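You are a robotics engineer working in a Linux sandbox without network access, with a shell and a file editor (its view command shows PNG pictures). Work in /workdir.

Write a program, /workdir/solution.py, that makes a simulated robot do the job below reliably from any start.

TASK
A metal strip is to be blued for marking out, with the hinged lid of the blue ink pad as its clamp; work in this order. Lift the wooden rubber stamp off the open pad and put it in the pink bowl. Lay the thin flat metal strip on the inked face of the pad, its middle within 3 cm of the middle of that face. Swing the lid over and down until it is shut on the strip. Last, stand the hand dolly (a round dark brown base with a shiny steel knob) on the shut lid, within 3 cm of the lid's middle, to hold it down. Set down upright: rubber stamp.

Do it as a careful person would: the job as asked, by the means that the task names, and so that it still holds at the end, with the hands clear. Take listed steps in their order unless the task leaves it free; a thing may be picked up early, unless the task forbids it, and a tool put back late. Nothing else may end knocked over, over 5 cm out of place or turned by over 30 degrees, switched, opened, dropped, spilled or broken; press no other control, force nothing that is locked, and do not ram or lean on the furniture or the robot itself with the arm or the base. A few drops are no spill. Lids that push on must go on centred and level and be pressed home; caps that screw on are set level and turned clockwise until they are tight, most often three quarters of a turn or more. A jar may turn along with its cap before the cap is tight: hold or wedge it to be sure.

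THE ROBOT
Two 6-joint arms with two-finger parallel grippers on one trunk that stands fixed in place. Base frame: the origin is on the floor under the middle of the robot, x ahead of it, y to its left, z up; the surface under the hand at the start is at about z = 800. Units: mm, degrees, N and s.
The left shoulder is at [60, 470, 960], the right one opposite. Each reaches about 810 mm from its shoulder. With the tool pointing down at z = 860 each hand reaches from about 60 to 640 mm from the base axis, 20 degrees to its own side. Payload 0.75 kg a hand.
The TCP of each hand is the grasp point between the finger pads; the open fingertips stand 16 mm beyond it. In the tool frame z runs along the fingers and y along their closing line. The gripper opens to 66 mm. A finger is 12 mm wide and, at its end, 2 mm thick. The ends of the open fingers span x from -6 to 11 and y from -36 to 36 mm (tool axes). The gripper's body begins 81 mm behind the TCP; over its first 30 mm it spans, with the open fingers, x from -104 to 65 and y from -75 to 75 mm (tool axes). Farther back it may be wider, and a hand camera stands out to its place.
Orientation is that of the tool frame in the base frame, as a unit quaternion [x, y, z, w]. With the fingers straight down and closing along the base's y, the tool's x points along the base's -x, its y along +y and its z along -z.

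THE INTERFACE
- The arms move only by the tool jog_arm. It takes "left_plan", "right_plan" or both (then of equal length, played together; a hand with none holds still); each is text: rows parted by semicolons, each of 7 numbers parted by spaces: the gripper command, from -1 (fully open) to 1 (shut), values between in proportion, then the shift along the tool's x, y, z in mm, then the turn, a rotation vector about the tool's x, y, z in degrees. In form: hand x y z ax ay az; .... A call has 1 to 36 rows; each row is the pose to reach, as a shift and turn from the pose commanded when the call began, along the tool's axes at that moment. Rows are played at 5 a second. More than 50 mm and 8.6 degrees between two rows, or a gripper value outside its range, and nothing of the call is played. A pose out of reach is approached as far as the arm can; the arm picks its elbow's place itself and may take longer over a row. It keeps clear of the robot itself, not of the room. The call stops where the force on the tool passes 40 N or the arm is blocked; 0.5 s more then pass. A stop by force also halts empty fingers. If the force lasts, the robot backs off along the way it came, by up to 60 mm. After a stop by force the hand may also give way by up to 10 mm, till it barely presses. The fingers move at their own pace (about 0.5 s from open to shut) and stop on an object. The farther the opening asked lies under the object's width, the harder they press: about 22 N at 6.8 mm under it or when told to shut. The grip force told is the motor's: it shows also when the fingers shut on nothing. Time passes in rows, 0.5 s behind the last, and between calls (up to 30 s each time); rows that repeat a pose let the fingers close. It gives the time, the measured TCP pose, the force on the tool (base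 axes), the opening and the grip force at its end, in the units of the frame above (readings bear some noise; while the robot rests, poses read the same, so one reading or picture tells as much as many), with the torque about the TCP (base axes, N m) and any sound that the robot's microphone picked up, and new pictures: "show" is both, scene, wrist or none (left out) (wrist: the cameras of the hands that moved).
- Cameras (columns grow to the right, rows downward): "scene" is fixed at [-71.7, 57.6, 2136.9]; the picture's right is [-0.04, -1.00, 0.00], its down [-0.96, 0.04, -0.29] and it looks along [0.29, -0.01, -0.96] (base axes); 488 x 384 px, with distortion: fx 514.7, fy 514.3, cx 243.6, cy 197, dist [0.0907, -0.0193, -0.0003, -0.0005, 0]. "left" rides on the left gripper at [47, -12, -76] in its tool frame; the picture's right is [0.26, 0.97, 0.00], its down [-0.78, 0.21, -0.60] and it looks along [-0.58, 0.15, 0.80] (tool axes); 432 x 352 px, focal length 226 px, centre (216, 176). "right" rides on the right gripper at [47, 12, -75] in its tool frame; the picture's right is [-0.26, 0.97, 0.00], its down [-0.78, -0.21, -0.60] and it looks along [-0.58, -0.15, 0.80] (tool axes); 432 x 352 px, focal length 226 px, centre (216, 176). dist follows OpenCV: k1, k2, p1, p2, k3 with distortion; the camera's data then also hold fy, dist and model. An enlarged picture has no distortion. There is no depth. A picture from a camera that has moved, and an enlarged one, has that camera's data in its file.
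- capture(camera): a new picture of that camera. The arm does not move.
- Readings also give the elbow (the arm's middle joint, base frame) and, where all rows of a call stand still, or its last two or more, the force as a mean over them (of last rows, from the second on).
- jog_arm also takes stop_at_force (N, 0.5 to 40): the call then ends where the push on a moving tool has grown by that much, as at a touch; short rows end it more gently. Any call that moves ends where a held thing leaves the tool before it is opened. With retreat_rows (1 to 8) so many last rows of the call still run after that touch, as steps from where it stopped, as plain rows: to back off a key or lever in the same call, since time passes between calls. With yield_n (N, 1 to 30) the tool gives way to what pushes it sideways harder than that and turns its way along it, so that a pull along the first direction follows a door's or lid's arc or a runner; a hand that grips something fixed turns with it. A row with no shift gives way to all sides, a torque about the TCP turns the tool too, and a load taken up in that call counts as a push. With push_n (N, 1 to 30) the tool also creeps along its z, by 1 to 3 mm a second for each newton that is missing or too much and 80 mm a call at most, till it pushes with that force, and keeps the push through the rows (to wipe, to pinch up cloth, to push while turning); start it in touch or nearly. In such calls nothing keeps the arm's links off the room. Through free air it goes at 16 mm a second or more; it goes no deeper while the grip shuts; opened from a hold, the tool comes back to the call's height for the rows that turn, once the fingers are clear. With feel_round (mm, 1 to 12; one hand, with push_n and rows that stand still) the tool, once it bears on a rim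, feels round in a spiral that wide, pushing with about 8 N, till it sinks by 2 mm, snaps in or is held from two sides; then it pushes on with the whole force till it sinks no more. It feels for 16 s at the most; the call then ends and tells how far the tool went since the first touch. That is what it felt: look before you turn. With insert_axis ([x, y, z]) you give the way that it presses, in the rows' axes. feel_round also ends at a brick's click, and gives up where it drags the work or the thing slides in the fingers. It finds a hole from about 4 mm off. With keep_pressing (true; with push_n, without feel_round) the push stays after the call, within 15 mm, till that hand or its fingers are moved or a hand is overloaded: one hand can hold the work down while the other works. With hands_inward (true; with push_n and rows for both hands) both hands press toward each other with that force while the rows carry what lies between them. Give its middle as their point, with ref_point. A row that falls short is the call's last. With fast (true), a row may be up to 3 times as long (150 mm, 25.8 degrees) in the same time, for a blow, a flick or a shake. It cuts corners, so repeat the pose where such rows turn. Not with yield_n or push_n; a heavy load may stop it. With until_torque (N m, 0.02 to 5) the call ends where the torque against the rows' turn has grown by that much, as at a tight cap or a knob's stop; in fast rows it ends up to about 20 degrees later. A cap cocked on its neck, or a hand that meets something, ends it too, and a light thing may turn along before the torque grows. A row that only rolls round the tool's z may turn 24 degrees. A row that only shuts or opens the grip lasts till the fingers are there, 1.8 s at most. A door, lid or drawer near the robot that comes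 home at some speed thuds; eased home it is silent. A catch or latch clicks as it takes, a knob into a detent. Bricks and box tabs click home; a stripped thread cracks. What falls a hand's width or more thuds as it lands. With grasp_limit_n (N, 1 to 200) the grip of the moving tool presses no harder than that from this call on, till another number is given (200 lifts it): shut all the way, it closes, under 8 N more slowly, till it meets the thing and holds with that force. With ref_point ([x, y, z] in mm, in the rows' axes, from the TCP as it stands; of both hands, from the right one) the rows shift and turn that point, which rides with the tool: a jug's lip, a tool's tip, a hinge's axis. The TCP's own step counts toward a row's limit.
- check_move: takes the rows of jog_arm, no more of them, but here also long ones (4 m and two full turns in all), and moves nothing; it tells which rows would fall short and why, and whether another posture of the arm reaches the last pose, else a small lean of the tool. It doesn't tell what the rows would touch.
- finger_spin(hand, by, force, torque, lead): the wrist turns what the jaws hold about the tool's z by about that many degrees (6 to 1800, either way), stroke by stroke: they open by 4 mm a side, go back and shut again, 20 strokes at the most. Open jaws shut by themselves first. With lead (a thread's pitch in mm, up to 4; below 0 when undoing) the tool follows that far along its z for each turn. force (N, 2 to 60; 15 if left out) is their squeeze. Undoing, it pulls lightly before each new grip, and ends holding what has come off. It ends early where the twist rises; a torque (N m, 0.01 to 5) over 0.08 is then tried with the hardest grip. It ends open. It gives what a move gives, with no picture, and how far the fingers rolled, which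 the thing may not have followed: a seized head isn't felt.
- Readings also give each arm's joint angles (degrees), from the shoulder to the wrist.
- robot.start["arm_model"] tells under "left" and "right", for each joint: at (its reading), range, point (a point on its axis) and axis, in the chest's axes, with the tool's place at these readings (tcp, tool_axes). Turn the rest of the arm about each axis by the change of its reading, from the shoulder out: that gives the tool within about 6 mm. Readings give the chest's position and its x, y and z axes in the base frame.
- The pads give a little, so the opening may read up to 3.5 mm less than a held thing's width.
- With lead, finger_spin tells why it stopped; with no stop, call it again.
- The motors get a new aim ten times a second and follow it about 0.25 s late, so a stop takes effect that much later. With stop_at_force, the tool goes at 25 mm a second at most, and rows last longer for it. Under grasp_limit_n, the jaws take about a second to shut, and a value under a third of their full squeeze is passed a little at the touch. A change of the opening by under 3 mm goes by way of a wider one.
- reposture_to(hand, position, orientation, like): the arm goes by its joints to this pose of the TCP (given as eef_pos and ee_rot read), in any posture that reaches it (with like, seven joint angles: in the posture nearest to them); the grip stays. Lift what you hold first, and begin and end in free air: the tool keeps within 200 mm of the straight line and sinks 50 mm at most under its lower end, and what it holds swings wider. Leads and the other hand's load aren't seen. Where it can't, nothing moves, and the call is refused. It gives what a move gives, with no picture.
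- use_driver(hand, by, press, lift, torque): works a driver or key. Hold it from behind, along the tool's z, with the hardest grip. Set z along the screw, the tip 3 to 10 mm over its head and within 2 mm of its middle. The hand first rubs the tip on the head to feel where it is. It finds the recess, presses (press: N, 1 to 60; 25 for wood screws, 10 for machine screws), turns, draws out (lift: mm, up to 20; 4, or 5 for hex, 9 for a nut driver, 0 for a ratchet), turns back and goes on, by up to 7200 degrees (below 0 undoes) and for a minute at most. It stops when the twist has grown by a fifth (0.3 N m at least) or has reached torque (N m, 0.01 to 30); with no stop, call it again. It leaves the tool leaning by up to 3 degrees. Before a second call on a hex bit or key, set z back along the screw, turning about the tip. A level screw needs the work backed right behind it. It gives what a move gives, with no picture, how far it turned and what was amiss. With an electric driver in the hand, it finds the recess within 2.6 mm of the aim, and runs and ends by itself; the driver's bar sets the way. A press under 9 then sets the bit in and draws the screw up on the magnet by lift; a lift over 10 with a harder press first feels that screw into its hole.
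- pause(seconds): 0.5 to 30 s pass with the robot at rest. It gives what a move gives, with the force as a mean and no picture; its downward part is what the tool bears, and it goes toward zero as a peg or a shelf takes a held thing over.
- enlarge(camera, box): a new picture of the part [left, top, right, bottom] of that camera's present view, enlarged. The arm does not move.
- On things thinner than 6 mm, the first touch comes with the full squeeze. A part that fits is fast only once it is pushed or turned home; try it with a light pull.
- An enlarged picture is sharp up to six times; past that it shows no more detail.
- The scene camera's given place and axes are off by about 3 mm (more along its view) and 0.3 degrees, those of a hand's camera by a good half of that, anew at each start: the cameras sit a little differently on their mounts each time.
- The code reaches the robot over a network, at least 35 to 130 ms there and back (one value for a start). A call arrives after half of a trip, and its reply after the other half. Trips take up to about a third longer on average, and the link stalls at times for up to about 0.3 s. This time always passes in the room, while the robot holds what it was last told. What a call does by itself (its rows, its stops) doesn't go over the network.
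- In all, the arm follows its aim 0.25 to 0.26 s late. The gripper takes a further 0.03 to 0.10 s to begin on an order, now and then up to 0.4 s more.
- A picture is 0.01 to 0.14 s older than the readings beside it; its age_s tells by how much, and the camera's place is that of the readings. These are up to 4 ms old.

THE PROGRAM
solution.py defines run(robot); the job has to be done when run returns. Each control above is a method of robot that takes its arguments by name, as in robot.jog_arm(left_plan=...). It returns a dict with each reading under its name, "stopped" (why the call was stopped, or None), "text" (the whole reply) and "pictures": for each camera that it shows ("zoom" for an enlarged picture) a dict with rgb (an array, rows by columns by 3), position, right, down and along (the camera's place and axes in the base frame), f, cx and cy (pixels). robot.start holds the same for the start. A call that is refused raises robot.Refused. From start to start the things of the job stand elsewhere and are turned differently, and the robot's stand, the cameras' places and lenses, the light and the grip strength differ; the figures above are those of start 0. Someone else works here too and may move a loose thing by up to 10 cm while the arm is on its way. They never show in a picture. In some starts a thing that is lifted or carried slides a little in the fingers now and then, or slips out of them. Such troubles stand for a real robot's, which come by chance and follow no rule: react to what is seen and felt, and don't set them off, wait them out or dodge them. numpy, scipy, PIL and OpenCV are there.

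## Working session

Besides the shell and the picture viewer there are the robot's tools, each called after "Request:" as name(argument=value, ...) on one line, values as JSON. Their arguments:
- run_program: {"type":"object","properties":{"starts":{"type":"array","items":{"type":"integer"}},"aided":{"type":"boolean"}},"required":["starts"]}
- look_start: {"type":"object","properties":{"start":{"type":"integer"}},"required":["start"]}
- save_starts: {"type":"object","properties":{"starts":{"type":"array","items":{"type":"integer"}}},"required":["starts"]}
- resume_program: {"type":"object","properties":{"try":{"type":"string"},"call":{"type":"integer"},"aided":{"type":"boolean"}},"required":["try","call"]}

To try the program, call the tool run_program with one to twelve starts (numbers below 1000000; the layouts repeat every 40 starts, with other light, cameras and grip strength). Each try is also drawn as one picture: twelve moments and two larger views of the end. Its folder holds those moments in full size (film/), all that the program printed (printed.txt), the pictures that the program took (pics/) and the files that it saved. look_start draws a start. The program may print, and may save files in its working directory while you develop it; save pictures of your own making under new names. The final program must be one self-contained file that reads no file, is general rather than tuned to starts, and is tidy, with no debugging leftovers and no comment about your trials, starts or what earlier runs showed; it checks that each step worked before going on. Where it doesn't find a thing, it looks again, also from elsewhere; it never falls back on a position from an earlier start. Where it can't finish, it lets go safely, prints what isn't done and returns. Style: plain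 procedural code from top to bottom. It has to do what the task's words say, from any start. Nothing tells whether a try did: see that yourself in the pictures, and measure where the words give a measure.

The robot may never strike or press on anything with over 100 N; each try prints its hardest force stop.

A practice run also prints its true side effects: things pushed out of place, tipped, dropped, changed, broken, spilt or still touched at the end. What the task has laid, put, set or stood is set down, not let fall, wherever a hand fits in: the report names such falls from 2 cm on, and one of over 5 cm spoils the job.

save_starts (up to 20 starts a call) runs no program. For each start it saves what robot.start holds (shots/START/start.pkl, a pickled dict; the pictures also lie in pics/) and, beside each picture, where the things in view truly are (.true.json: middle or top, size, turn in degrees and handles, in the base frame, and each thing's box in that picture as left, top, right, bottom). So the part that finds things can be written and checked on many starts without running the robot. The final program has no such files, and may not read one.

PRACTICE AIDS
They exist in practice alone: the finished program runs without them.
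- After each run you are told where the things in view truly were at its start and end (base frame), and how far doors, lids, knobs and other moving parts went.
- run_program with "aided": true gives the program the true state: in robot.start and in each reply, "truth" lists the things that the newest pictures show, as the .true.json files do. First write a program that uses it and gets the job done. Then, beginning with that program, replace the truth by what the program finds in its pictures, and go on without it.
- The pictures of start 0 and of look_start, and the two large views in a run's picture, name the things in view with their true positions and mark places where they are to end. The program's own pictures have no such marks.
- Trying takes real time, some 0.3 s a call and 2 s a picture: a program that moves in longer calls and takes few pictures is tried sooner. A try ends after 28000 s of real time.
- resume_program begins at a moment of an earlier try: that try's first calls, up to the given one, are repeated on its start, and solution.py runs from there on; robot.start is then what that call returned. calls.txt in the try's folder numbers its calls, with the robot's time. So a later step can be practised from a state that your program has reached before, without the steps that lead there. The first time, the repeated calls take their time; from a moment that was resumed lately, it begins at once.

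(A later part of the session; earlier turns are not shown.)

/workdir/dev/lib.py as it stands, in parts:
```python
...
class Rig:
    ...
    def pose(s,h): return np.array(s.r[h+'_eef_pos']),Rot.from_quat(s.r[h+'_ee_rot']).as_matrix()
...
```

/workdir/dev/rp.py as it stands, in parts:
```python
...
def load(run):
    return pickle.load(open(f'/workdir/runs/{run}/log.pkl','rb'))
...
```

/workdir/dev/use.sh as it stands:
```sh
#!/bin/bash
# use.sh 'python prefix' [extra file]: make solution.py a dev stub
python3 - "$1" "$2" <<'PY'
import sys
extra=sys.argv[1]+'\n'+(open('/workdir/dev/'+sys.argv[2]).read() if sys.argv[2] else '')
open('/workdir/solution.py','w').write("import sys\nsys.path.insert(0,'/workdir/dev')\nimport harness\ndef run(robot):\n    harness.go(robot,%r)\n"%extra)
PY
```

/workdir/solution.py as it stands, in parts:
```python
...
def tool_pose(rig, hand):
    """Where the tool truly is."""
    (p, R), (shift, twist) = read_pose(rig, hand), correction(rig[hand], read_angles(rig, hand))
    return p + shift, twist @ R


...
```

```bash
cd /workdir && python dev/build.py && python - <<'E'
exec(open('dev/rp.py').read())
for d,a,b in (('022_start65',72,84),('053_start246',118,134),('045_start246',143,154)):
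    log=load(d); print(d)
    for i,e in enumerate(log):
        n,k,o=e[:3]
        if a<=i<=b:
            if n=='jog_arm':
                h='left' if 'left_plan' in k else 'right'
                print(' ',i,h,len(k[h+'_plan'].split(';')),np.round(o[h+'_eef_pos']),np.round(o[h+'_wrist_force']),round(o[h+'_width'],1),o['stopped'])
            else: print(' ',i,n,k.get('camera'))
E
grep -n "STEP\|pick\|lid \|end " runs/022_start65/debug.txt | head -30; grep -n "STEP\|pick\|lid \|end " runs/053_start246/debug.txt | head -30; ls dev/x_*; cat dev/x_move.py; cat dev/harness.py
```

```text
undefined set()
1506 lines
022_start65
  72 capture left
  73 left 5 [482. 119. 891.] [-28.  12.  -1.] 66.0 None
  74 capture left
  75 left 8 [447. 103. 836.] [ 25. -13.  -7.] 66.0 None
  76 left 1 [445. 104. 834.] [ 2. -1.  6.] 65.8 None
  77 capture left
  78 left 6 [439. 104. 834.] [25. -9.  3.] 66.0 None
  79 left 5 [439. 104. 834.] [28. -4. 24.] 65.5 None
  80 left 5 [438. 104. 834.] [-6.  3.  0.] 65.8 stopped in row 5 (left hand): the force on the tool passed its limit at 40 N (the readings are from after the stop); the commanded pose is now the measured one
  81 left 22 [422. 102. 889.] [ 21. -12.  -5.] 66.0 None
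  82 left 5 [446. 125. 926.] [-2. -0. -8.] 66.0 None
  83 left 19 [ 246.  472. 1035.] [10. -1.  4.] 66.0 None
  84 capture scene
053_start246
  118 enlarge scene
  119 left 20 [658. 227. 940.] [-23.   8.  -4.] 65.9 None
  120 capture left
  121 left 5 [677. 214. 885.] [ 2. -2.  5.] 65.9 None
  122 capture left
  123 left 10 [710. 190. 832.] [-27.  10.  12.] 65.9 None
  124 left 3 [713. 190. 831.] [-24.   9.  22.] 65.9 None
  125 left 3 [711. 190. 832.] [17. -6. 16.] 63.7 None
  126 left 3 [712. 190. 832.] [22. -8.  3.] 65.5 stopped in row 3 (left hand): the force on the tool passed its limit at 40 N (the readings are from after the stop); the commanded pose is now the measured one
  127 left 3 [714. 190. 834.] [-15.   6.  10.] 65.2 None
  128 left 3 [714. 191. 831.] [-8.  4. 18.] 64.1 None
  129 left 5 [680. 209. 837.] [ 28. -11.  -3.] 65.9 None
  130 left 24 [ 251.  474. 1036.] [10.  1.  4.] 65.9 None
  131 capture scene
  132 enlarge scene
  133 enlarge scene
  134 capture scene
045_start246
  143 right 4 [358. -40. 891.] [12. 16. -0.] 27.0 None
  144 capture right
  145 right 8 [370. -37. 934.] [-18. -20.  -5.] 27.0 None
  146 capture right
  147 right 6 [367. -38. 887.] [10. 11. 13.] 27.0 None
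  148 right 1 [368. -38. 885.] [13. 13. 15.] 27.0 None
  149 right 1 [368. -38. 885.] [ 6.  5. 14.] 27.0 None
  150 right 1 [368. -38. 884.] [11. 11. 16.] 27.0 None
  151 right 1 [368. -37. 883.] [ 9. 10. 17.] 27.0 None
  152 right 1 [367. -38. 883.] [-13. -17.   2.] 27.0 None
  153 right 5 [366. -39. 878.] [-16. -19.  -1.] 49.0 None
  154 right 5 [372. -36. 943.] [-19. -22.  -7.] 48.6 None
6:STEP stamp 1 clock 35.1
7:pick stamp right 68.1 z [ 58.1   9.1 -80.9] 28.0 54.0 [516.3 -61.4 804. ]
34:STEP strip 1 clock 86.8
35:pick strip left 0.0 z [  -0.   -0. -100.] 16.0 42.0 [348.5  96.8 813. ]
54:STEP lid 1 clock 123.3
55:lid hook_path left 37.5 z [-50.5 -47.7 -71.9] x [-28.8  87.9 -38. ] 125.5 ([344.0, 98.0, 806.0], -89.0, 0, 170.0)
63:  end [ 4.4 -0.1  9.9] ([338.0, 98.0, 806.0], -89.0, 0, 139.1)
69:STEP lid 2 clock 151.6
70:lid hook_path left 0.91 z [-12.   -7.1 -99. ] x [-2.6 99.7 -6.9] 97.0 ([338.0, 98.0, 806.0], -89.0, 0, 137.6)
77:  end [-0.2  0.   2.9] ([338.0, 98.0, 806.0], -89.0, 0, 103.7)
83:STEP lid 3 clock 176.3
84:lid hook_path left 0.0 z [   0.   -0. -100.] x [ -1.8 100.   -0. ] 90.0 ([338.0, 98.0, 806.0], -89.0, 0, 102.7)
91:  end [ 0.5  0.3 -1.9] ([338.0, 98.0, 806.0], -89.0, 0, 64.3)
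96:STEP lid 4 clock 204.3
97:lid push_path left 0.0 z [   0.   -0. -100.] x [-100.    -1.7   -0. ] 90.0 ([338.0, 98.0, 806.0], -89.0, 0, 64.1)
104:  end [ 1.8 -0.3  0. ] ([338.0, 97.0, 806.0], -89.0, 0, 1.1)
109:STEP dolly 1 clock 229.7
110:pick dolly left 16.0 z [ 11.6 -25.  -96.1] 36.0 62.0 [342.4  94.4 819. ]
6:STEP stamp 1 clock 6.1
7:pick stamp left 74.0 z [ 40.8 -23.2 -88.3] 28.0 54.0 [400.   0. 800.]
25:STEP stamp 2 clock 47.9
26:pick stamp right 32.0 z [ 31.1  42.9 -84.8] 28.0 54.0 [593.2 -76.7 804. ]
45:STEP strip 1 clock 82.6
46:pick strip left 39.9 z [  0.2 -46.9 -88.3] 16.0 42.0 [632.2 149.  813. ]
65:STEP lid 1 clock 121.5
66:lid [-73.  38.   8.] left 75.7 z [ 44.3 -38.6 -80.9] x [ 18.6  92.3 -33.8] 61.3 ([633.0, 153.0, 806.0], -90.0, 0, 121.5)
72:  end True False [ 0.   3.7 -2.9] ([627.0, 153.0, 806.0], -87.0, 0, 170.0)
78:STEP lid 2 clock 153.3
79:lid [-73.  38.   8.] left 185.9 z [ 44.1 -38.8 -80.9] x [ 13.9  92.  -36.6] 62.6 ([627.0, 153.0, 806.0], -87.0, 0, 170.0)
84:  end False False [ 29.7   0.1 -10.8] ([648.0, 151.0, 829.0], -91.0, 42, 137.8)
90:STEP strip 2 clock 178.9
96:STEP strip 3 clock 178.9
102:STEP strip 4 clock 178.9
108:STEP strip 5 clock 178.9
114:STEP strip 6 clock 178.9
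120:STEP strip 7 clock 178.9
126:STEP strip 8 clock 178.9
132:STEP strip 9 clock 178.9
138:STEP strip 10 clock 178.9
144:STEP strip 11 clock 178.9
150:STEP strip 12 clock 178.9
157:Not done: the lid is not shut
dev/x_body.py
dev/x_dangle.py
dev/x_drop.py
dev/x_edge.py
dev/x_flip.py
dev/x_grip.py
dev/x_half.py
dev/x_lid.py
dev/x_lid2.py
dev/x_move.py
dev/x_pad.py
dev/x_scene.py
_move,_jog2=move,jog
def move(rig,hand,poses,step=25.0):
    p0=tool_pose(rig,hand)[0]
    r=_move(rig,hand,poses,step)
    if rig[hand]['held']:
        h=rig[hand]['held']
        print('   move',h['kind'],len(poses),'from',np.round(p0),'to',np.round(poses[-1][0]),'miss',np.round(tool_pose(rig,hand)[0]-poses[-1][0],1),np.round(turn_of(tool_pose(rig,hand)[1]@poses[-1][1].T),1),'bottom',[int(points_of(from_tool(h,q))[:,2].min()-800) for q in poses] if len(poses)>3 else '')
    return r
import pickle,io,contextlib,traceback,numpy as np,sys,os,re,glob
np.set_printoptions(suppress=True,linewidth=200)
class Spy:
    def __init__(s,r,first=None):
        s.r=r; s.start=r.start; s.Refused=r.Refused
        if 'arm_model' not in s.start: s.start={**first,**r.start}
        s.log=[('start',{},s.start)]
    def __getattr__(s,n):
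        f=getattr(s.r,n)
        def g(**k):
            o=f(**k); s.log.append((n,k,o))
            if o.get('stopped'): print('!! stopped',len(s.log)-1,o['stopped'])
            for l in o['text'].split('\n'):
                if n=='jog_arm' and not l.startswith(('clock','left_','right_','chest')) and 'joints allow' not in l and not l.startswith(('stops so far','stopped in')): print('!!',len(s.log)-1,l[:170])
            return o
        return g
def truth(robot,kind=None):
    if 'truth' not in robot.start: return ''
    T=robot.capture(camera='scene')['truth']; T=T['things'] if isinstance(T,dict) and 'things' in T else T
    if isinstance(T,dict): T=[t for v in T.values() for t in (v['things'] if isinstance(v,dict) else v)]
    T={t['name']:t for t in T}
    if kind:
        n=[k for k in T if {'stamp':'stamp','dolly':'dolly','strip':'offcut'}[kind] in k]
        return [(T[k].get('centre'),T[k].get('yaw'),T[k].get('tilt')) for k in n]
    a,b=T.get('ink pad',{}),T.get('ink pad lid',{})
    return a.get('centre'),a.get('yaw'),a.get('tilt'),b.get('now')
def record(ns,index,rec):
    """note every hand view's pose and every sighting, for offline tests"""
    def light(v): return {k:v[k] for k in ('p','R','fingers','located','tint')}
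    hv,si,ch=ns['hand_view'],ns['sight'],ns['check_hold']
    def hand_view(rig,hand):
        cor=lambda:ns['correction'](rig[hand],ns['read_angles'](rig,hand)); before=cor()
        v=hv(rig,hand); v['index']=index()
        rec.append(dict(what='view',i=v['index'],hand=hand,view=light(v),before=before,after=cor(),things=dict(rig['things']),held=rig[hand].get('held'),tool=ns['tool_pose'](rig,hand))); return v
    def sight(view,thing,*a,**k):
        r=si(view,thing,*a,**k); rec.append(dict(what='sight',i=view.get('index',index()),view=light(view),thing=thing,seen=r)); return r
    ns.update(hand_view=hand_view,sight=sight)
def go(robot,extra=None):
    first=None
    if 'arm_model' not in robot.start:
        n=re.search(r'start(\d+)',os.getcwd()).group(1)
        first=pickle.load(open(sorted(glob.glob(f'/workdir/runs/*_start{n}/log.pkl'))[-1],'rb'))[0][2]
    spy=Spy(robot,first); ns={'SPY':spy,'TRUTH':lambda k=None:truth(robot,k)}
    src=''.join(open(f).read() for f in sorted(glob.glob('/workdir/src/*.py')))
    open('all.py','w').write(src); rec=[]
    with open('debug.txt','w') as f, contextlib.redirect_stdout(f):
        try:
            exec(compile(src,'all.py','exec'),ns)
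            record(ns,lambda:len(spy.log)-1,rec)
            if extra: exec(extra,ns)
            ns['run'](spy)
        except Exception: traceback.print_exc(file=f); traceback.print_exc(limit=-1)
    pickle.dump(spy.log,open('log.pkl','wb')); pickle.dump(rec,open('rec.pkl','wb'))
```

```bash
cd /workdir && python dev/ex.py 061_start315; grep -n "capture\|enlarge" runs/061_start315/calls.txt | cut -d: -f2 | tr '\n' ';'; echo; for r in 062 063 064; do echo $r; head -c 600 runs/${r}_start315/solution.py; head -3 runs/${r}_start315/calls.txt; tail -2 runs/${r}_start315/calls.txt; head -c 800 runs/${r}_start315/printed.txt; done; ls runs/061_start315/pics | tr '\n' ' '
```

```text
runs/061_start315
  004 : pad[540  48] lid120 bowl[ 656 -151] stamp[529  53] strip[623 210] dolly[ 443 -152]
  036 r011..022 x5: stamp[ 658 -151]
  075 l044..062 x5: strip[538  51]
  093 l082..086 x3: pad[542  50] lid87
  119 l100..116 x4: pad[539  49] lid16
  137 r125..132 x3: dolly[ 499 -206]
  166 r143..163 x6: pad[542 101] lid7 dolly[ 679 -134] tilt109 m0.3
  193 r170..174 x2: dolly[539 110]
3 5.9 s capture;4 6.9 s enlarge;5 7.2 s enlarge;6 7.9 s enlarge;7 8.3 s enlarge;9 13.4 s capture;11 15.2 s capture;13 17.9 s capture;16 21.8 s capture;18 27.0 s capture;30 43.1 s capture;31 43.6 s enlarge;32 43.9 s enlarge;33 44.4 s enlarge;34 44.9 s enlarge;35 45.2 s enlarge;37 50.0 s capture;39 52.5 s capture;41 55.0 s capture;50 63.5 s capture;52 67.5 s capture;63 82.4 s capture;64 82.8 s enlarge;65 83.1 s enlarge;66 83.5 s enlarge;67 84.0 s enlarge;69 89.3 s capture;71 90.6 s capture;73 93.5 s capture;78 108.5 s capture;79 108.9 s enlarge;80 109.2 s enlarge;81 109.6 s enlarge;82 110.1 s enlarge;84 114.8 s capture;86 116.1 s capture;89 120.7 s capture;98 135.9 s capture;100 140.4 s capture;101 140.8 s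 enlarge;102 141.1 s enlarge;103 141.4 s enlarge;104 141.8 s enlarge;106 145.8 s capture;108 147.6 s capture;112 152.1 s capture;116 158.8 s capture;117 159.3 s enlarge;118 159.6 s enlarge;119 160.0 s enlarge;120 160.3 s enlarge;122 164.4 s capture;124 166.1 s capture;130 172.7 s capture;135 176.3 s capture;138 180.2 s capture;140 185.7 s capture;142 190.7 s capture;143 191.0 s enlarge;144 191.3 s enlarge;145 191.7 s enlarge;146 191.9 s capture;149 201.8 s capture;150 202.2 s enlarge;167 221.7 s capture;168 222.3 s enlarge;169 222.5 s enlarge;170 222.9 s enlarge;
062
import sys
sys.path.insert(0,'/workdir/dev')
import harness
def run(robot):
    s=robot.start
    print(s['stopped'],s['right_eef_pos'],s['right_ee_rot'],s['right_wrist_force'],s['right_width'],s['right_joint angles'])
    print(harness.truth(robot,'dolly'),harness.truth(robot))
1 2.6 s jog_arm
2 5.8 s jog_arm
3 5.9 s capture
140 185.7 s capture
141 185.8 s capture
None [561.2, 30.6, 877.9] [-0.347, 0.871, 0.156, 0.312] [-23.4, -22.1, -0.6] 36.0 [44.2, 56.0, 0.0, 43.4, 4.2, 39.9, -1.4]
[([559.0, 37.0, 852.0], -123.0, 5)] ([543.0, 104.0, 806.0], -85.0, 0, 1.2)
063
import sys
sys.path.insert(0,'/workdir/dev')
import harness
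def run(robot):
    s=robot.start
    print(s['stopped'],s['right_eef_pos'],s['right_wrist_force'],s['right_width'],s['right_joint angles'])
    print(harness.truth(robot,'dolly'))
    for dz in (0,0):
        s=robot.jog_arm(right_plan='1 0 0 0 0 0 0' if s['right_gripper_force']>5 else '%.2f 0 0 0 0 0 0'%(1-s['right_width']/33))
    print(s['text'][:900])
1 2.6 s jog_arm
2 5.8 s jog_arm
3 5.9 s capture
139 181.0 s jog_arm
140 181.8 s jog_arm
None [500.6, -227.3, 860.2] [10.5, 12.9, 4.8] 36.0 [21.1, 21.7, 0.0, 113.1, 74.3, 20.6, -93.2]
[([496.0, -221.0, 834.0], -117.0, 3)]
clock: 181.8
left_eef_pos: [250.1, 476.3, 1036.1]
left_ee_rot: [0.024, 0.999, -0.006, -0.025]
left_wrist_force: [2.9, -0.5, -0.4]
left_mean force: [2.94, -0.17, 0.19]
left_moment: [-0.05, -0.04, -0.01]
left_width: 65.8
left_gripper_force: 0.1
left_joint angles: [-2.4, -30.2, 0.0, 122.8, 0.5, 90.3, -5.1]
left_elbow: [-38.9, 466.0, 1248.9]
right_eef_pos: [499.8, -228.0, 860.2]
right_ee_rot: [-0.379, 0.848, 0.166, 0.33]
right_wrist_force: [12.0, 12.3, 3.7]
right_mean force: [12.0, 11.96, 3.39]
right_moment: [-1.82, -0.04, 0.22]
right_width: 36.0
right_gripper_force: 25.1
right_joint angles: [21.1, 21.6, 0.0, 113.3, 74.2, 20.7, -93.1]
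right_elbow: [215.1, -409.9,064
import sys
sys.path.insert(0,'/workdir/dev')
import harness
def run(robot):
    s=robot.start
    print(s['stopped'],s['right_eef_pos'],s['right_wrist_force'],s['right_width'],s['right_joint angles'])
    print(harness.truth(robot,'dolly'))
    for dz in (0,0):
        s=robot.jog_arm(right_plan='1 0 0 0 0 0 0' if s['right_gripper_force']>5 else '%.2f 0 0 0 0 0 0'%(1-s['right_width']/33))
    print(s['text'][:900])
1 2.6 s jog_arm
2 5.8 s jog_arm
3 5.9 s capture
136 177.1 s jog_arm
137 177.9 s jog_arm
None [502.4, -210.6, 857.8] [-9.3, 12.8, 27.2] 61.6 [23.0, 23.2, 0.0, 112.0, 79.9, 19.5, -101.9]
[([499.0, -205.0, 832.0], -114.0, 0)]
clock: 177.9
left_eef_pos: [250.1, 476.2, 1036.1]
left_ee_rot: [0.024, 0.999, -0.006, -0.025]
left_wrist_force: [2.7, 0.3, -0.6]
left_mean force: [2.99, -0.3, -0.27]
left_moment: [0.01, -0.03, 0.07]
left_width: 65.8
left_gripper_force: 0.1
left_joint angles: [-2.4, -30.2, 0.0, 122.8, 0.5, 90.3, -5.1]
left_elbow: [-38.9, 466.0, 1248.9]
right_eef_pos: [502.3, -210.7, 857.7]
right_ee_rot: [-0.412, 0.827, 0.158, 0.347]
right_wrist_force: [-8.3, 11.7, 26.1]
right_mean force: [-8.05, 12.71, 26.88]
right_moment: [-4.34, -0.84, -0.85]
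right_width: 61.6
right_gripper_force: 0.0
right_joint angles: [23.0, 23.2, 0.0, 112.0, 79.8, 19.5, -101.9]
right_elbow: [219.1, -40000_left.json 000_left.png 000_right.json 000_right.png 000_scene.json 000_scene.png 004_scene.json 004_scene.png 005_zoom.json 005_zoom.png 006_zoom.json 006_zoom.png 007_zoom.json 007_zoom.png 008_zoom.json 008_zoom.png 011_right.json 011_right.png 013_right.json 013_right.png 015_right.json 015_right.png 019_right.json 019_right.png 022_right.json 022_right.png 036_scene.json 036_scene.png 037_zoom.json 037_zoom.png 038_zoom.json 038_zoom.png 039_zoom.json 039_zoom.png 040_zoom.json 040_zoom.png 041_zoom.json 041_zoom.png 044_left.json 044_left.png 046_left.json 046_left.png 048_left.json 048_left.png 059_left.json 059_left.png 062_left.json 062_left.png 075_scene.json 075_scene.png 076_zoom.json 076_zoom.png 077_zoom.json 077_zoom.png 078_zoom.json 078_zoom.png 079_zoom.json 079_zoom.png 082_left.json 082_left.png 084_left.json 084_left.png 086_left.json 086_left.png 093_scene.json 093_scene.png 094_zoom.json 094_zoom.png 095_zoom.json 095_zoom.png 096_zoom.json 096_zoom.png 097_zoom.json 097_zoom.png 100_left.json 100_left.png 102_left.json 102_left.png 105_left.json 105_left.png 116_left.json 116_left.png 119_scene.json 119_scene.png 120_zoom.json 120_zoom.png 121_zoom.json 121_zoom.png 122_zoom.json 122_zoom.png 123_zoom.json 123_zoom.png 125_right.json 125_right.png 127_right.json 127_right.png 132_right.json 132_right.png 137_scene.json 137_scene.png 138_zoom.json 138_zoom.png 139_zoom.json 139_zoom.png 140_zoom.json 140_zoom.png 141_zoom.json 141_zoom.png 143_right.json 143_right.png 145_right.json 145_right.png 152_right.json 152_right.png 157_right.json 157_right.png 161_right.json 161_right.png 163_right.json 163_right.png 166_scene.json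 166_scene.png 167_zoom.json 167_zoom.png 168_zoom.json 168_zoom.png 169_zoom.json 169_zoom.png 170_right.json 170_right.png 174_right.json 174_right.png 175_zoom.json 175_zoom.png 193_scene.json 193_scene.png 194_zoom.json 194_zoom.png 195_zoom.json 195_zoom.png 196_zoom.json 196_zoom.png 
```

```bash
cd /workdir && cp solution.py dev/final_v6.py && cat > dev/x_done.py <<'E'
_make=make_rig
def make_rig(robot):
    rig=_make(robot); rig['done'].update(lid=True,strip=True); return rig
_settle=settle
def settle(rig,hand,pose,*a,**k):
    r=_settle(rig,hand,pose,*a,**k)
    print('   settle',r,np.round(tool_pose(rig,hand)[0]-pose[0],1),rig['now'][hand+'_wrist_force'])
    return r
E
dev/use.sh "" x_done.py && cat solution.py | head -5
```

```text
import sys
sys.path.insert(0,'/workdir/dev')
import harness
def run(robot):
    harness.go(robot,"\n_make=make_rig\ndef make_rig(robot):\n    rig=_make(robot); rig['done'].update(lid=True,strip=True); return rig\n_settle=settle\ndef settle(rig,hand,pose,*a,**k):\n    r=_settle(rig,hand,pose,*a,**k)\n    print('   settle',r,np.round(tool_pose(rig,hand)[0]-pose[0],1),rig['now'][hand+'_wrist_force'])\n    return r\n")
```

Request:
resume_program(try="061_start315", call=115)

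```text
start 315: the program ran to its end; ended at 220 s after 51 calls; force stops 0; side effects: none; picture: runs/067_start315/film.png
truly, at the start (base frame, mm): rubber stamp middle [530.0, 50.0, 851.0], turned -90.0 degrees; pink bowl top [656.0, -150.0, 804.0], turned -132.0 degrees; aluminium offcut middle [623.0, 212.0, 801.0], turned -90.0 degrees; ink pad middle [540.0, 50.0, 806.0], turned -90.0 degrees; ink pad lid middle [601.0, 50.0, 841.0], turned to 120.6 degrees (shut 0.0, open 170.0); hand dolly middle [443.0, -151.0, 831.0], turned -119.0 degrees; wood chip middle [690.0, 220.0, 802.0], turned -90.0 degrees
truly, at the end (base frame, mm): rubber stamp middle [657.0, -150.0, 842.0], turned -112.0 degrees; aluminium offcut middle [537.0, 48.0, 814.0], turned -61.0 degrees; ink pad middle [541.0, 52.0, 806.0], turned -90.0 degrees; ink pad lid middle [540.0, 52.0, 817.0], turned to 0.6 degrees (shut 0.0, open 170.0); hand dolly middle [539.0, 52.0, 850.0], turned -77.0 degrees; large loaf tin set middle [645.0, -511.0, 855.0], turned -87.0 degrees
truly, parts that move: ink pad lid turns from 0 (shut) to 170 (open) degrees: 120.6 at the start, 0.3 to 122.1 on the way, 0.6 at the end
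```

```bash
cd /workdir && python dev/build.py; d=$(ls -d runs/*start315 | tail -1); echo $d; cat $d/debug.txt
```

```text
undefined set()
1506 lines
runs/067_start315
  scene pad [540.4  52.  800. ] -0.1 0.0 1.0
  scene bowl [ 657.1 -150.1  800. ] 0.0 0.0 0.94
  scene stamp [ 657.1 -150.9  804. ] 158.0 0.0 1.0
  scene dolly [ 499.1 -206.1  800. ] -0.0 0.0 1.0
STEP dolly 1 clock 158.7
pick dolly right 56.7 z [ 43.7  54.  -71.9] 36.0 62.0 [540.4  52.  819. ]
  locate right 186 [-1.4 -0.1 -2.4] [-1.4 -0.1 -2.4] [-0.8  0.3 -1.6]
   settle True [-1.2  2.  -0.3] [3.3, 1.6, 6.0]
  locate right 131 [-0.1 -0.   0.1] [-3.5  1.5 -3.1] [-0.4  1.2 -0.8]
  sight dolly [ 0.6  0.3 -0.2] [-0.  0. -0.] 0.75
   settle False [-2.   6.8  4.1] [4.8, 11.4, 18.7]
  scene pad [540.6  52.  800. ] -0.0 0.0 1.0
  scene bowl [ 657.1 -150.1  800. ] 0.0 0.0 0.94
  scene stamp [ 657.1 -151.   804. ] 158.2 0.0 1.0
  scene dolly [ 499.1 -206.1  800. ] -0.0 0.0 1.0
STEP dolly 2 clock 179.9
pick dolly right 56.7 z [ 68.2  13.3 -71.9] 36.0 62.0 [540.6  52.  819. ]
  locate right 111 [-1.6 -1.  -0.3] [-0.8  0.6  0.7] [ 0.3 -1.  -1.3]
   settle True [0.1 0.8 0.3] [0.9, 1.9, 5.2]
  locate right 86 [ 0.2  0.2 -0.3] [-2.3  3.9  0.8] [ 1.1 -0.6 -0.4]
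  sight dolly [ 0.4  0.4 -0.2] [-0.  0. -0.] 0.73
   settle True [-0.3 -0.5 -1.9] [1.7, 3.6, 3.0]
  locate right 66 [0.1 0.  0.2] [-3.1  5.2  0.4] [ 1.1 -0.4 -0.2]
  sight dolly [-1.1  0.2  0.6] [-0. -0.  0.] 0.59
  miss [-0.8  0.6  2.3]
  width 33.9 23.7
   settle True [ 1.  -1.4 -0.7] [13.0, 8.8, -10.2]
  locate right 57 [-0.  -0.1 -0. ] [-2.9  4.8  0.6] [ 1.1 -0.5 -0.3]
  hold [0.3 1.4 1.5] [ 0.4 -0.5  1. ] 0.54 33.9
  locate right 171 [-0.2 -0.1 -1.5] [-2.2  2.  -1.8] [ 0.  -0.1 -1.6]
  hold [-0.3  0.3  1.4] [-0.3  0.5  2.8] 0.47 33.9
  sight pad [-2.8 -2.3 -0. ] [ 0.   0.  -0.1] 0.45 0.0 1.2
   settle True [ 1.7 -0.1 -1.4] [-5.7, -5.1, 1.2]
  touch True [ 3.3  1.5 -0.9] tilt 1.0
  scene pad [540.6  51.9 800. ] -0.0 0.0 1.0
  scene bowl [ 657.1 -150.1  800. ] 0.0 0.0 0.94
  scene stamp [ 657.1 -150.9  804. ] 158.0 0.0 1.0
  scene dolly [539.3  51.1 819. ] 0.0 0.0 0.89
```

```bash
cd /workdir && cmp solution.py dev/final_v6.py && echo same && cp -r src dev/src_v9
```

```text
same
```

Request:
run_program(starts=[340,341,342,343,344,345,346,347,348,349,350,351])

```text
start 340: the program ran to its end; ended at 171 s after 123 calls; force stops 0; side effects: none; picture: runs/068_start340/film.png
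truly, at the start (base frame, mm): rubber stamp middle [390.0, 184.0, 851.0], turned -90.0 degrees; pink bowl top [586.0, 24.0, 804.0], turned -169.0 degrees; aluminium offcut middle [249.0, 318.0, 801.0], turned -90.0 degrees; ink pad middle [400.0, 184.0, 806.0], turned -90.0 degrees; ink pad lid middle [461.0, 184.0, 841.0], turned to 120.6 degrees (shut 0.0, open 170.0); hand dolly middle [315.0, 80.0, 831.0], turned 0.0 degrees; pink bowl middle [586.0, 24.0, 828.0], turned -169.0 degrees; wood chip middle [550.0, 354.0, 802.0], turned -90.0 degrees
truly, at the end (base frame, mm): rubber stamp middle [585.0, 22.0, 842.0], turned -67.0 degrees; ink pad middle [402.0, 184.0, 806.0], turned -90.0 degrees; ink pad lid middle [401.0, 184.0, 817.0], turned to 0.6 degrees (shut 0.0, open 170.0); hand dolly middle [402.0, 183.0, 850.0], turned 17.0 degrees; wood chip middle [550.0, 354.0, 802.0], turned -90.0 degrees; large loaf tin set middle [645.0, -500.0, 855.0], turned -90.0 degrees
truly, parts that move: ink pad lid turns from 0 (shut) to 170 (open) degrees: 120.6 at the start, 0.5 to 121.1 on the way, 0.6 at the end

start 341: the program ran to its end; ended at 210 s after 146 calls; force stops 0; side effects: none; picture: runs/068_start341/film.png
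truly, at the start (base frame, mm): rubber stamp middle [440.0, 117.0, 851.0], turned -90.0 degrees; pink bowl top [628.0, -69.0, 804.0], turned 31.0 degrees; aluminium offcut middle [436.0, 296.0, 801.0], turned -90.0 degrees; ink pad middle [450.0, 117.0, 806.0], turned -90.0 degrees; ink pad lid middle [511.0, 117.0, 841.0], turned to 120.6 degrees (shut 0.0, open 170.0); hand dolly middle [368.0, -157.0, 831.0], turned -102.0 degrees; pink bowl middle [628.0, -69.0, 828.0], turned 31.0 degrees; wood chip middle [600.0, 287.0, 802.0], turned -90.0 degrees
truly, at the end (base frame, mm): rubber stamp middle [630.0, -67.0, 842.0], turned -113.0 degrees; ink pad middle [445.0, 115.0, 806.0], turned -90.0 degrees; ink pad lid middle [444.0, 115.0, 817.0], turned to 0.7 degrees (shut 0.0, open 170.0); hand dolly middle [447.0, 118.0, 850.0], turned -55.0 degrees
truly, parts that move: ink pad lid turns from 0 (shut) to 170 (open) degrees: 120.6 at the start, 0.2 to 124.3 on the way, 0.7 at the end

start 342: the program ran to its end; ended at 187 s after 132 calls; force stops 0; side effects: none; picture: runs/068_start342/film.png
truly, at the start (base frame, mm): rubber stamp middle [479.0, -50.0, 851.0], turned -90.0 degrees; pink bowl top [655.0, -196.0, 804.0], turned -149.0 degrees; aluminium offcut middle [441.0, 109.0, 801.0], turned -90.0 degrees; ink pad middle [489.0, -50.0, 806.0], turned -90.0 degrees; ink pad lid middle [550.0, -50.0, 841.0], turned to 120.6 degrees (shut 0.0, open 170.0); hand dolly middle [343.0, -186.0, 831.0], turned 34.0 degrees; wood chip middle [639.0, 120.0, 802.0], turned -90.0 degrees; pink bowl middle [655.0, -196.0, 828.0], turned -149.0 degrees
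truly, at the end (base frame, mm): rubber stamp middle [657.0, -196.0, 842.0], turned -111.0 degrees; aluminium offcut middle [484.0, -53.0, 814.0], turned -51.0 degrees; ink pad middle [483.0, -51.0, 806.0], turned -90.0 degrees; ink pad lid middle [482.0, -51.0, 817.0], turned to 0.7 degrees (shut 0.0, open 170.0); hand dolly middle [484.0, -50.0, 850.0], turned 34.0 degrees
truly, parts that move: ink pad lid turns from 0 (shut) to 170 (open) degrees: 120.6 at the start, 0.4 to 122.4 on the way, 0.7 at the end

start 343: the program ran to its end; ended at 201 s after 137 calls; force stops 1, the hardest at 40 N; side effects: none; picture: runs/068_start343/film.png
truly, at the start (base frame, mm): rubber stamp middle [474.0, 50.0, 851.0], turned -90.0 degrees; pink bowl top [670.0, -169.0, 804.0], turned 107.0 degrees; aluminium offcut middle [555.0, 231.0, 801.0], turned -90.0 degrees; ink pad middle [484.0, 50.0, 806.0], turned -90.0 degrees; ink pad lid middle [545.0, 50.0, 841.0], turned to 120.6 degrees (shut 0.0, open 170.0); hand dolly middle [358.0, -161.0, 831.0], turned -118.0 degrees; pink bowl middle [670.0, -169.0, 828.0], turned 107.0 degrees; wood chip middle [634.0, 220.0, 802.0], turned -90.0 degrees
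truly, at the end (base frame, mm): rubber stamp middle [673.0, -169.0, 842.0], turned -117.0 degrees; pink bowl top [670.0, -169.0, 804.0], turned 107.0 degrees; ink pad middle [484.0, 49.0, 806.0], turned -90.0 degrees; ink pad lid middle [483.0, 49.0, 817.0], turned to 0.6 degrees (shut 0.0, open 170.0); hand dolly middle [480.0, 45.0, 850.0], turned -94.0 degrees
truly, parts that move: ink pad lid turns from 0 (shut) to 170 (open) degrees: 120.6 at the start, 0.2 to 120.8 on the way, 0.6 at the end

start 344: the program ran to its end; ended at 176 s after 133 calls; force stops 0; side effects: none; picture: runs/068_start344/film.png
truly, at the start (base frame, mm): rubber stamp middle [328.0, 50.0, 851.0], turned -90.0 degrees; pink bowl top [542.0, -162.0, 804.0], turned -36.0 degrees; aluminium offcut middle [355.0, 267.0, 801.0], turned -90.0 degrees; ink pad middle [338.0, 50.0, 806.0], turned -90.0 degrees; ink pad lid middle [399.0, 50.0, 841.0], turned to 120.6 degrees (shut 0.0, open 170.0); hand dolly middle [272.0, -195.0, 831.0], turned -111.0 degrees; wood chip middle [488.0, 220.0, 802.0], turned -90.0 degrees; pink bowl middle [542.0, -162.0, 828.0], turned -36.0 degrees
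truly, at the end (base frame, mm): rubber stamp middle [540.0, -158.0, 842.0], turned -121.0 degrees; pink bowl top [543.0, -162.0, 804.0], turned -36.0 degrees; ink pad middle [340.0, 50.0, 806.0], turned -90.0 degrees; ink pad lid middle [339.0, 50.0, 817.0], turned to 0.7 degrees (shut 0.0, open 170.0); hand dolly middle [340.0, 53.0, 850.0], turned -101.0 degrees; wood chip middle [488.0, 220.0, 802.0], turned -90.0 degrees; large loaf tin set middle [645.0, -500.0, 855.0], turned -90.0 degrees
truly, parts that move: ink pad lid turns from 0 (shut) to 170 (open) degrees: 120.6 at the start, 0.2 to 121.1 on the way, 0.7 at the end

start 345: the program ran to its end; ended at 321 s after 249 calls; force stops 0; side effects: offcut tipped; picture: runs/068_start345/film.png
truly, at the start (base frame, mm): rubber stamp middle [337.0, 100.0, 851.0], turned -90.0 degrees; pink bowl top [516.0, -59.0, 804.0], turned 17.0 degrees; aluminium offcut middle [309.0, 302.0, 801.0], turned -90.0 degrees; ink pad middle [347.0, 100.0, 806.0], turned -90.0 degrees; ink pad lid middle [408.0, 100.0, 841.0], turned to 120.6 degrees (shut 0.0, open 170.0); hand dolly middle [312.0, -77.0, 831.0], turned -52.0 degrees; pink bowl middle [516.0, -59.0, 828.0], turned 17.0 degrees; wood chip middle [497.0, 270.0, 802.0], turned -90.0 degrees
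truly, at the end (base frame, mm): rubber stamp middle [515.0, -56.0, 842.0], turned -109.0 degrees; pink bowl top [516.0, -59.0, 804.0], turned 17.0 degrees; aluminium offcut middle [344.0, 100.0, 821.0], turned -53.0 degrees; ink pad middle [347.0, 100.0, 806.0], turned -90.0 degrees; ink pad lid middle [409.0, 100.0, 840.0], turned to 120.7 degrees (shut 0.0, open 170.0); hand dolly middle [312.0, -77.0, 831.0], turned -52.0 degrees; wood chip middle [497.0, 270.0, 802.0], turned -90.0 degrees
truly, parts that move: ink pad lid turns from 0 (shut) to 170 (open) degrees: 120.6 at the start, 120.6 to 120.7 on the way, 120.7 at the end
Not done: the strip does not lie on the pad
Not done: the lid is not shut
Not done: the dolly does not stand on the lid

start 346: the program ran to its end; ended at 184 s after 133 calls; force stops 0; side effects: none; picture: runs/068_start346/film.png
truly, at the start (base frame, mm): rubber stamp middle [560.0, -50.0, 851.0], turned -90.0 degrees; pink bowl top [704.0, -230.0, 804.0], turned 177.0 degrees; aluminium offcut middle [650.0, 178.0, 801.0], turned -90.0 degrees; ink pad middle [570.0, -50.0, 806.0], turned -90.0 degrees; ink pad lid middle [631.0, -50.0, 841.0], turned to 120.6 degrees (shut 0.0, open 170.0); hand dolly middle [433.0, -293.0, 831.0], turned -139.0 degrees; wood chip middle [720.0, 120.0, 802.0], turned -90.0 degrees
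truly, at the end (base frame, mm): rubber stamp middle [707.0, -229.0, 842.0], turned -110.0 degrees; aluminium offcut middle [573.0, -53.0, 814.0], turned -134.0 degrees; ink pad middle [567.0, -54.0, 806.0], turned -90.0 degrees; ink pad lid middle [567.0, -54.0, 817.0], turned to 0.7 degrees (shut 0.0, open 170.0); hand dolly middle [567.0, -55.0, 850.0], turned -124.0 degrees
truly, parts that move: ink pad lid turns from 0 (shut) to 170 (open) degrees: 120.6 at the start, 0.3 to 121.6 on the way, 0.7 at the end

start 347: the program ran to its end; ended at 206 s after 141 calls; force stops 0; side effects: none; picture: runs/068_start347/film.png
truly, at the start (base frame, mm): rubber stamp middle [277.0, 0.0, 851.0], turned -90.0 degrees; pink bowl top [474.0, -180.0, 804.0], turned 45.0 degrees; aluminium offcut middle [209.0, 268.0, 801.0], turned -90.0 degrees; ink pad middle [287.0, 0.0, 806.0], turned -90.0 degrees; ink pad lid middle [348.0, 0.0, 841.0], turned to 120.6 degrees (shut 0.0, open 170.0); hand dolly middle [220.0, -221.0, 831.0], turned -27.0 degrees; wood chip middle [437.0, 170.0, 802.0], turned -90.0 degrees; pink bowl middle [474.0, -180.0, 828.0], turned 45.0 degrees
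truly, at the end (base frame, mm): rubber stamp middle [473.0, -180.0, 842.0], turned -119.0 degrees; pink bowl top [475.0, -180.0, 804.0], turned 45.0 degrees; aluminium offcut middle [287.0, -2.0, 814.0], turned -113.0 degrees; ink pad middle [287.0, 0.0, 806.0], turned -90.0 degrees; ink pad lid middle [286.0, 0.0, 817.0], turned to 0.6 degrees (shut 0.0, open 170.0); hand dolly middle [287.0, 2.0, 850.0], turned -20.0 degrees; pink bowl middle [475.0, -180.0, 828.0], turned 45.0 degrees; wood chip middle [437.0, 170.0, 802.0], turned -90.0 degrees
truly, parts that move: ink pad lid turns from 0 (shut) to 170 (open) degrees: 120.6 at the start, 0.4 to 122.9 on the way, 0.6 at the end

start 348: the program ran to its end; ended at 199 s after 134 calls; force stops 0; side effects: none; picture: runs/068_start348/film.png
truly, at the start (base frame, mm): rubber stamp middle [440.0, 144.0, 851.0], turned -90.0 degrees; pink bowl top [598.0, -147.0, 804.0], turned -116.0 degrees; aluminium offcut middle [453.0, 280.0, 801.0], turned -90.0 degrees; ink pad middle [450.0, 144.0, 806.0], turned -90.0 degrees; ink pad lid middle [511.0, 144.0, 841.0], turned to 120.6 degrees (shut 0.0, open 170.0); hand dolly middle [273.0, -66.0, 831.0], turned 100.0 degrees; pink bowl middle [598.0, -147.0, 828.0], turned -116.0 degrees; wood chip middle [600.0, 314.0, 802.0], turned -90.0 degrees
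truly, at the end (base frame, mm): rubber stamp middle [599.0, -146.0, 842.0], turned -136.0 degrees; pink bowl top [599.0, -146.0, 804.0], turned -115.0 degrees; ink pad middle [447.0, 142.0, 806.0], turned -90.0 degrees; ink pad lid middle [446.0, 142.0, 817.0], turned to 0.7 degrees (shut 0.0, open 170.0); hand dolly middle [449.0, 141.0, 850.0], turned 129.0 degrees; wood chip middle [600.0, 314.0, 802.0], turned -90.0 degrees
truly, parts that move: ink pad lid turns from 0 (shut) to 170 (open) degrees: 120.6 at the start, 0.2 to 123 on the way, 0.7 at the end

start 349: the program ran to its end; ended at 173 s after 122 calls; force stops 0; side effects: none; picture: runs/068_start349/film.png
truly, at the start (base frame, mm): rubber stamp middle [406.0, 50.0, 851.0], turned -90.0 degrees; pink bowl top [578.0, -119.0, 804.0], turned 175.0 degrees; aluminium offcut middle [387.0, 187.0, 801.0], turned -90.0 degrees; ink pad middle [416.0, 50.0, 806.0], turned -90.0 degrees; ink pad lid middle [477.0, 50.0, 841.0], turned to 120.6 degrees (shut 0.0, open 170.0); hand dolly middle [391.0, -68.0, 831.0], turned -58.0 degrees; pink bowl middle [578.0, -119.0, 828.0], turned 175.0 degrees; wood chip middle [566.0, 220.0, 802.0], turned -90.0 degrees
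truly, at the end (base frame, mm): rubber stamp middle [576.0, -116.0, 842.0], turned -109.0 degrees; ink pad middle [418.0, 49.0, 806.0], turned -90.0 degrees; ink pad lid middle [417.0, 49.0, 816.0], turned to 0.5 degrees (shut 0.0, open 170.0); hand dolly middle [417.0, 47.0, 850.0], turned -51.0 degrees
truly, parts that move: ink pad lid turns from 0 (shut) to 170 (open) degrees: 120.6 at the start, 0.4 to 122.3 on the way, 0.5 at the end

start 350: the program ran to its end; ended at 195 s after 132 calls; force stops 0; side effects: none; picture: runs/068_start350/film.png
truly, at the start (base frame, mm): rubber stamp middle [326.0, 0.0, 851.0], turned -90.0 degrees; pink bowl top [551.0, -207.0, 804.0], turned -38.0 degrees; aluminium offcut middle [357.0, 292.0, 801.0], turned -90.0 degrees; ink pad middle [336.0, 0.0, 806.0], turned -90.0 degrees; ink pad lid middle [397.0, 0.0, 841.0], turned to 120.6 degrees (shut 0.0, open 170.0); hand dolly middle [275.0, -223.0, 831.0], turned 6.0 degrees; wood chip middle [486.0, 170.0, 802.0], turned -90.0 degrees; pink bowl middle [551.0, -207.0, 828.0], turned -38.0 degrees
truly, at the end (base frame, mm): rubber stamp middle [553.0, -202.0, 842.0], turned -143.0 degrees; ink pad middle [336.0, 1.0, 806.0], turned -90.0 degrees; ink pad lid middle [335.0, 1.0, 817.0], turned to 0.6 degrees (shut 0.0, open 170.0); hand dolly middle [338.0, 3.0, 850.0], turned 18.0 degrees; wood chip middle [486.0, 170.0, 802.0], turned -90.0 degrees
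truly, parts that move: ink pad lid turns from 0 (shut) to 170 (open) degrees: 120.6 at the start, 0.2 to 121.6 on the way, 0.6 at the end

start 351: the program ran to its end; ended at 185 s after 136 calls; force stops 0; side effects: none; picture: runs/068_start351/film.png
truly, at the start (base frame, mm): rubber stamp middle [402.0, 100.0, 851.0], turned -90.0 degrees; pink bowl top [577.0, -52.0, 804.0], turned 39.0 degrees; aluminium offcut middle [298.0, 215.0, 801.0], turned -90.0 degrees; ink pad middle [412.0, 100.0, 806.0], turned -90.0 degrees; ink pad lid middle [473.0, 100.0, 841.0], turned to 120.6 degrees (shut 0.0, open 170.0); hand dolly middle [289.0, -100.0, 831.0], turned 127.0 degrees; wood chip middle [562.0, 270.0, 802.0], turned -90.0 degrees; pink bowl middle [577.0, -52.0, 828.0], turned 39.0 degrees
truly, at the end (base frame, mm): rubber stamp middle [578.0, -51.0, 842.0], turned -113.0 degrees; ink pad middle [413.0, 101.0, 806.0], turned -90.0 degrees; ink pad lid middle [412.0, 101.0, 817.0], turned to 0.6 degrees (shut 0.0, open 170.0); hand dolly middle [412.0, 99.0, 850.0], turned 149.0 degrees; wood chip middle [562.0, 270.0, 802.0], turned -90.0 degrees
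truly, parts that move: ink pad lid turns from 0 (shut) to 170 (open) degrees: 120.6 at the start, 0.2 to 122 on the way, 0.6 at the end
```

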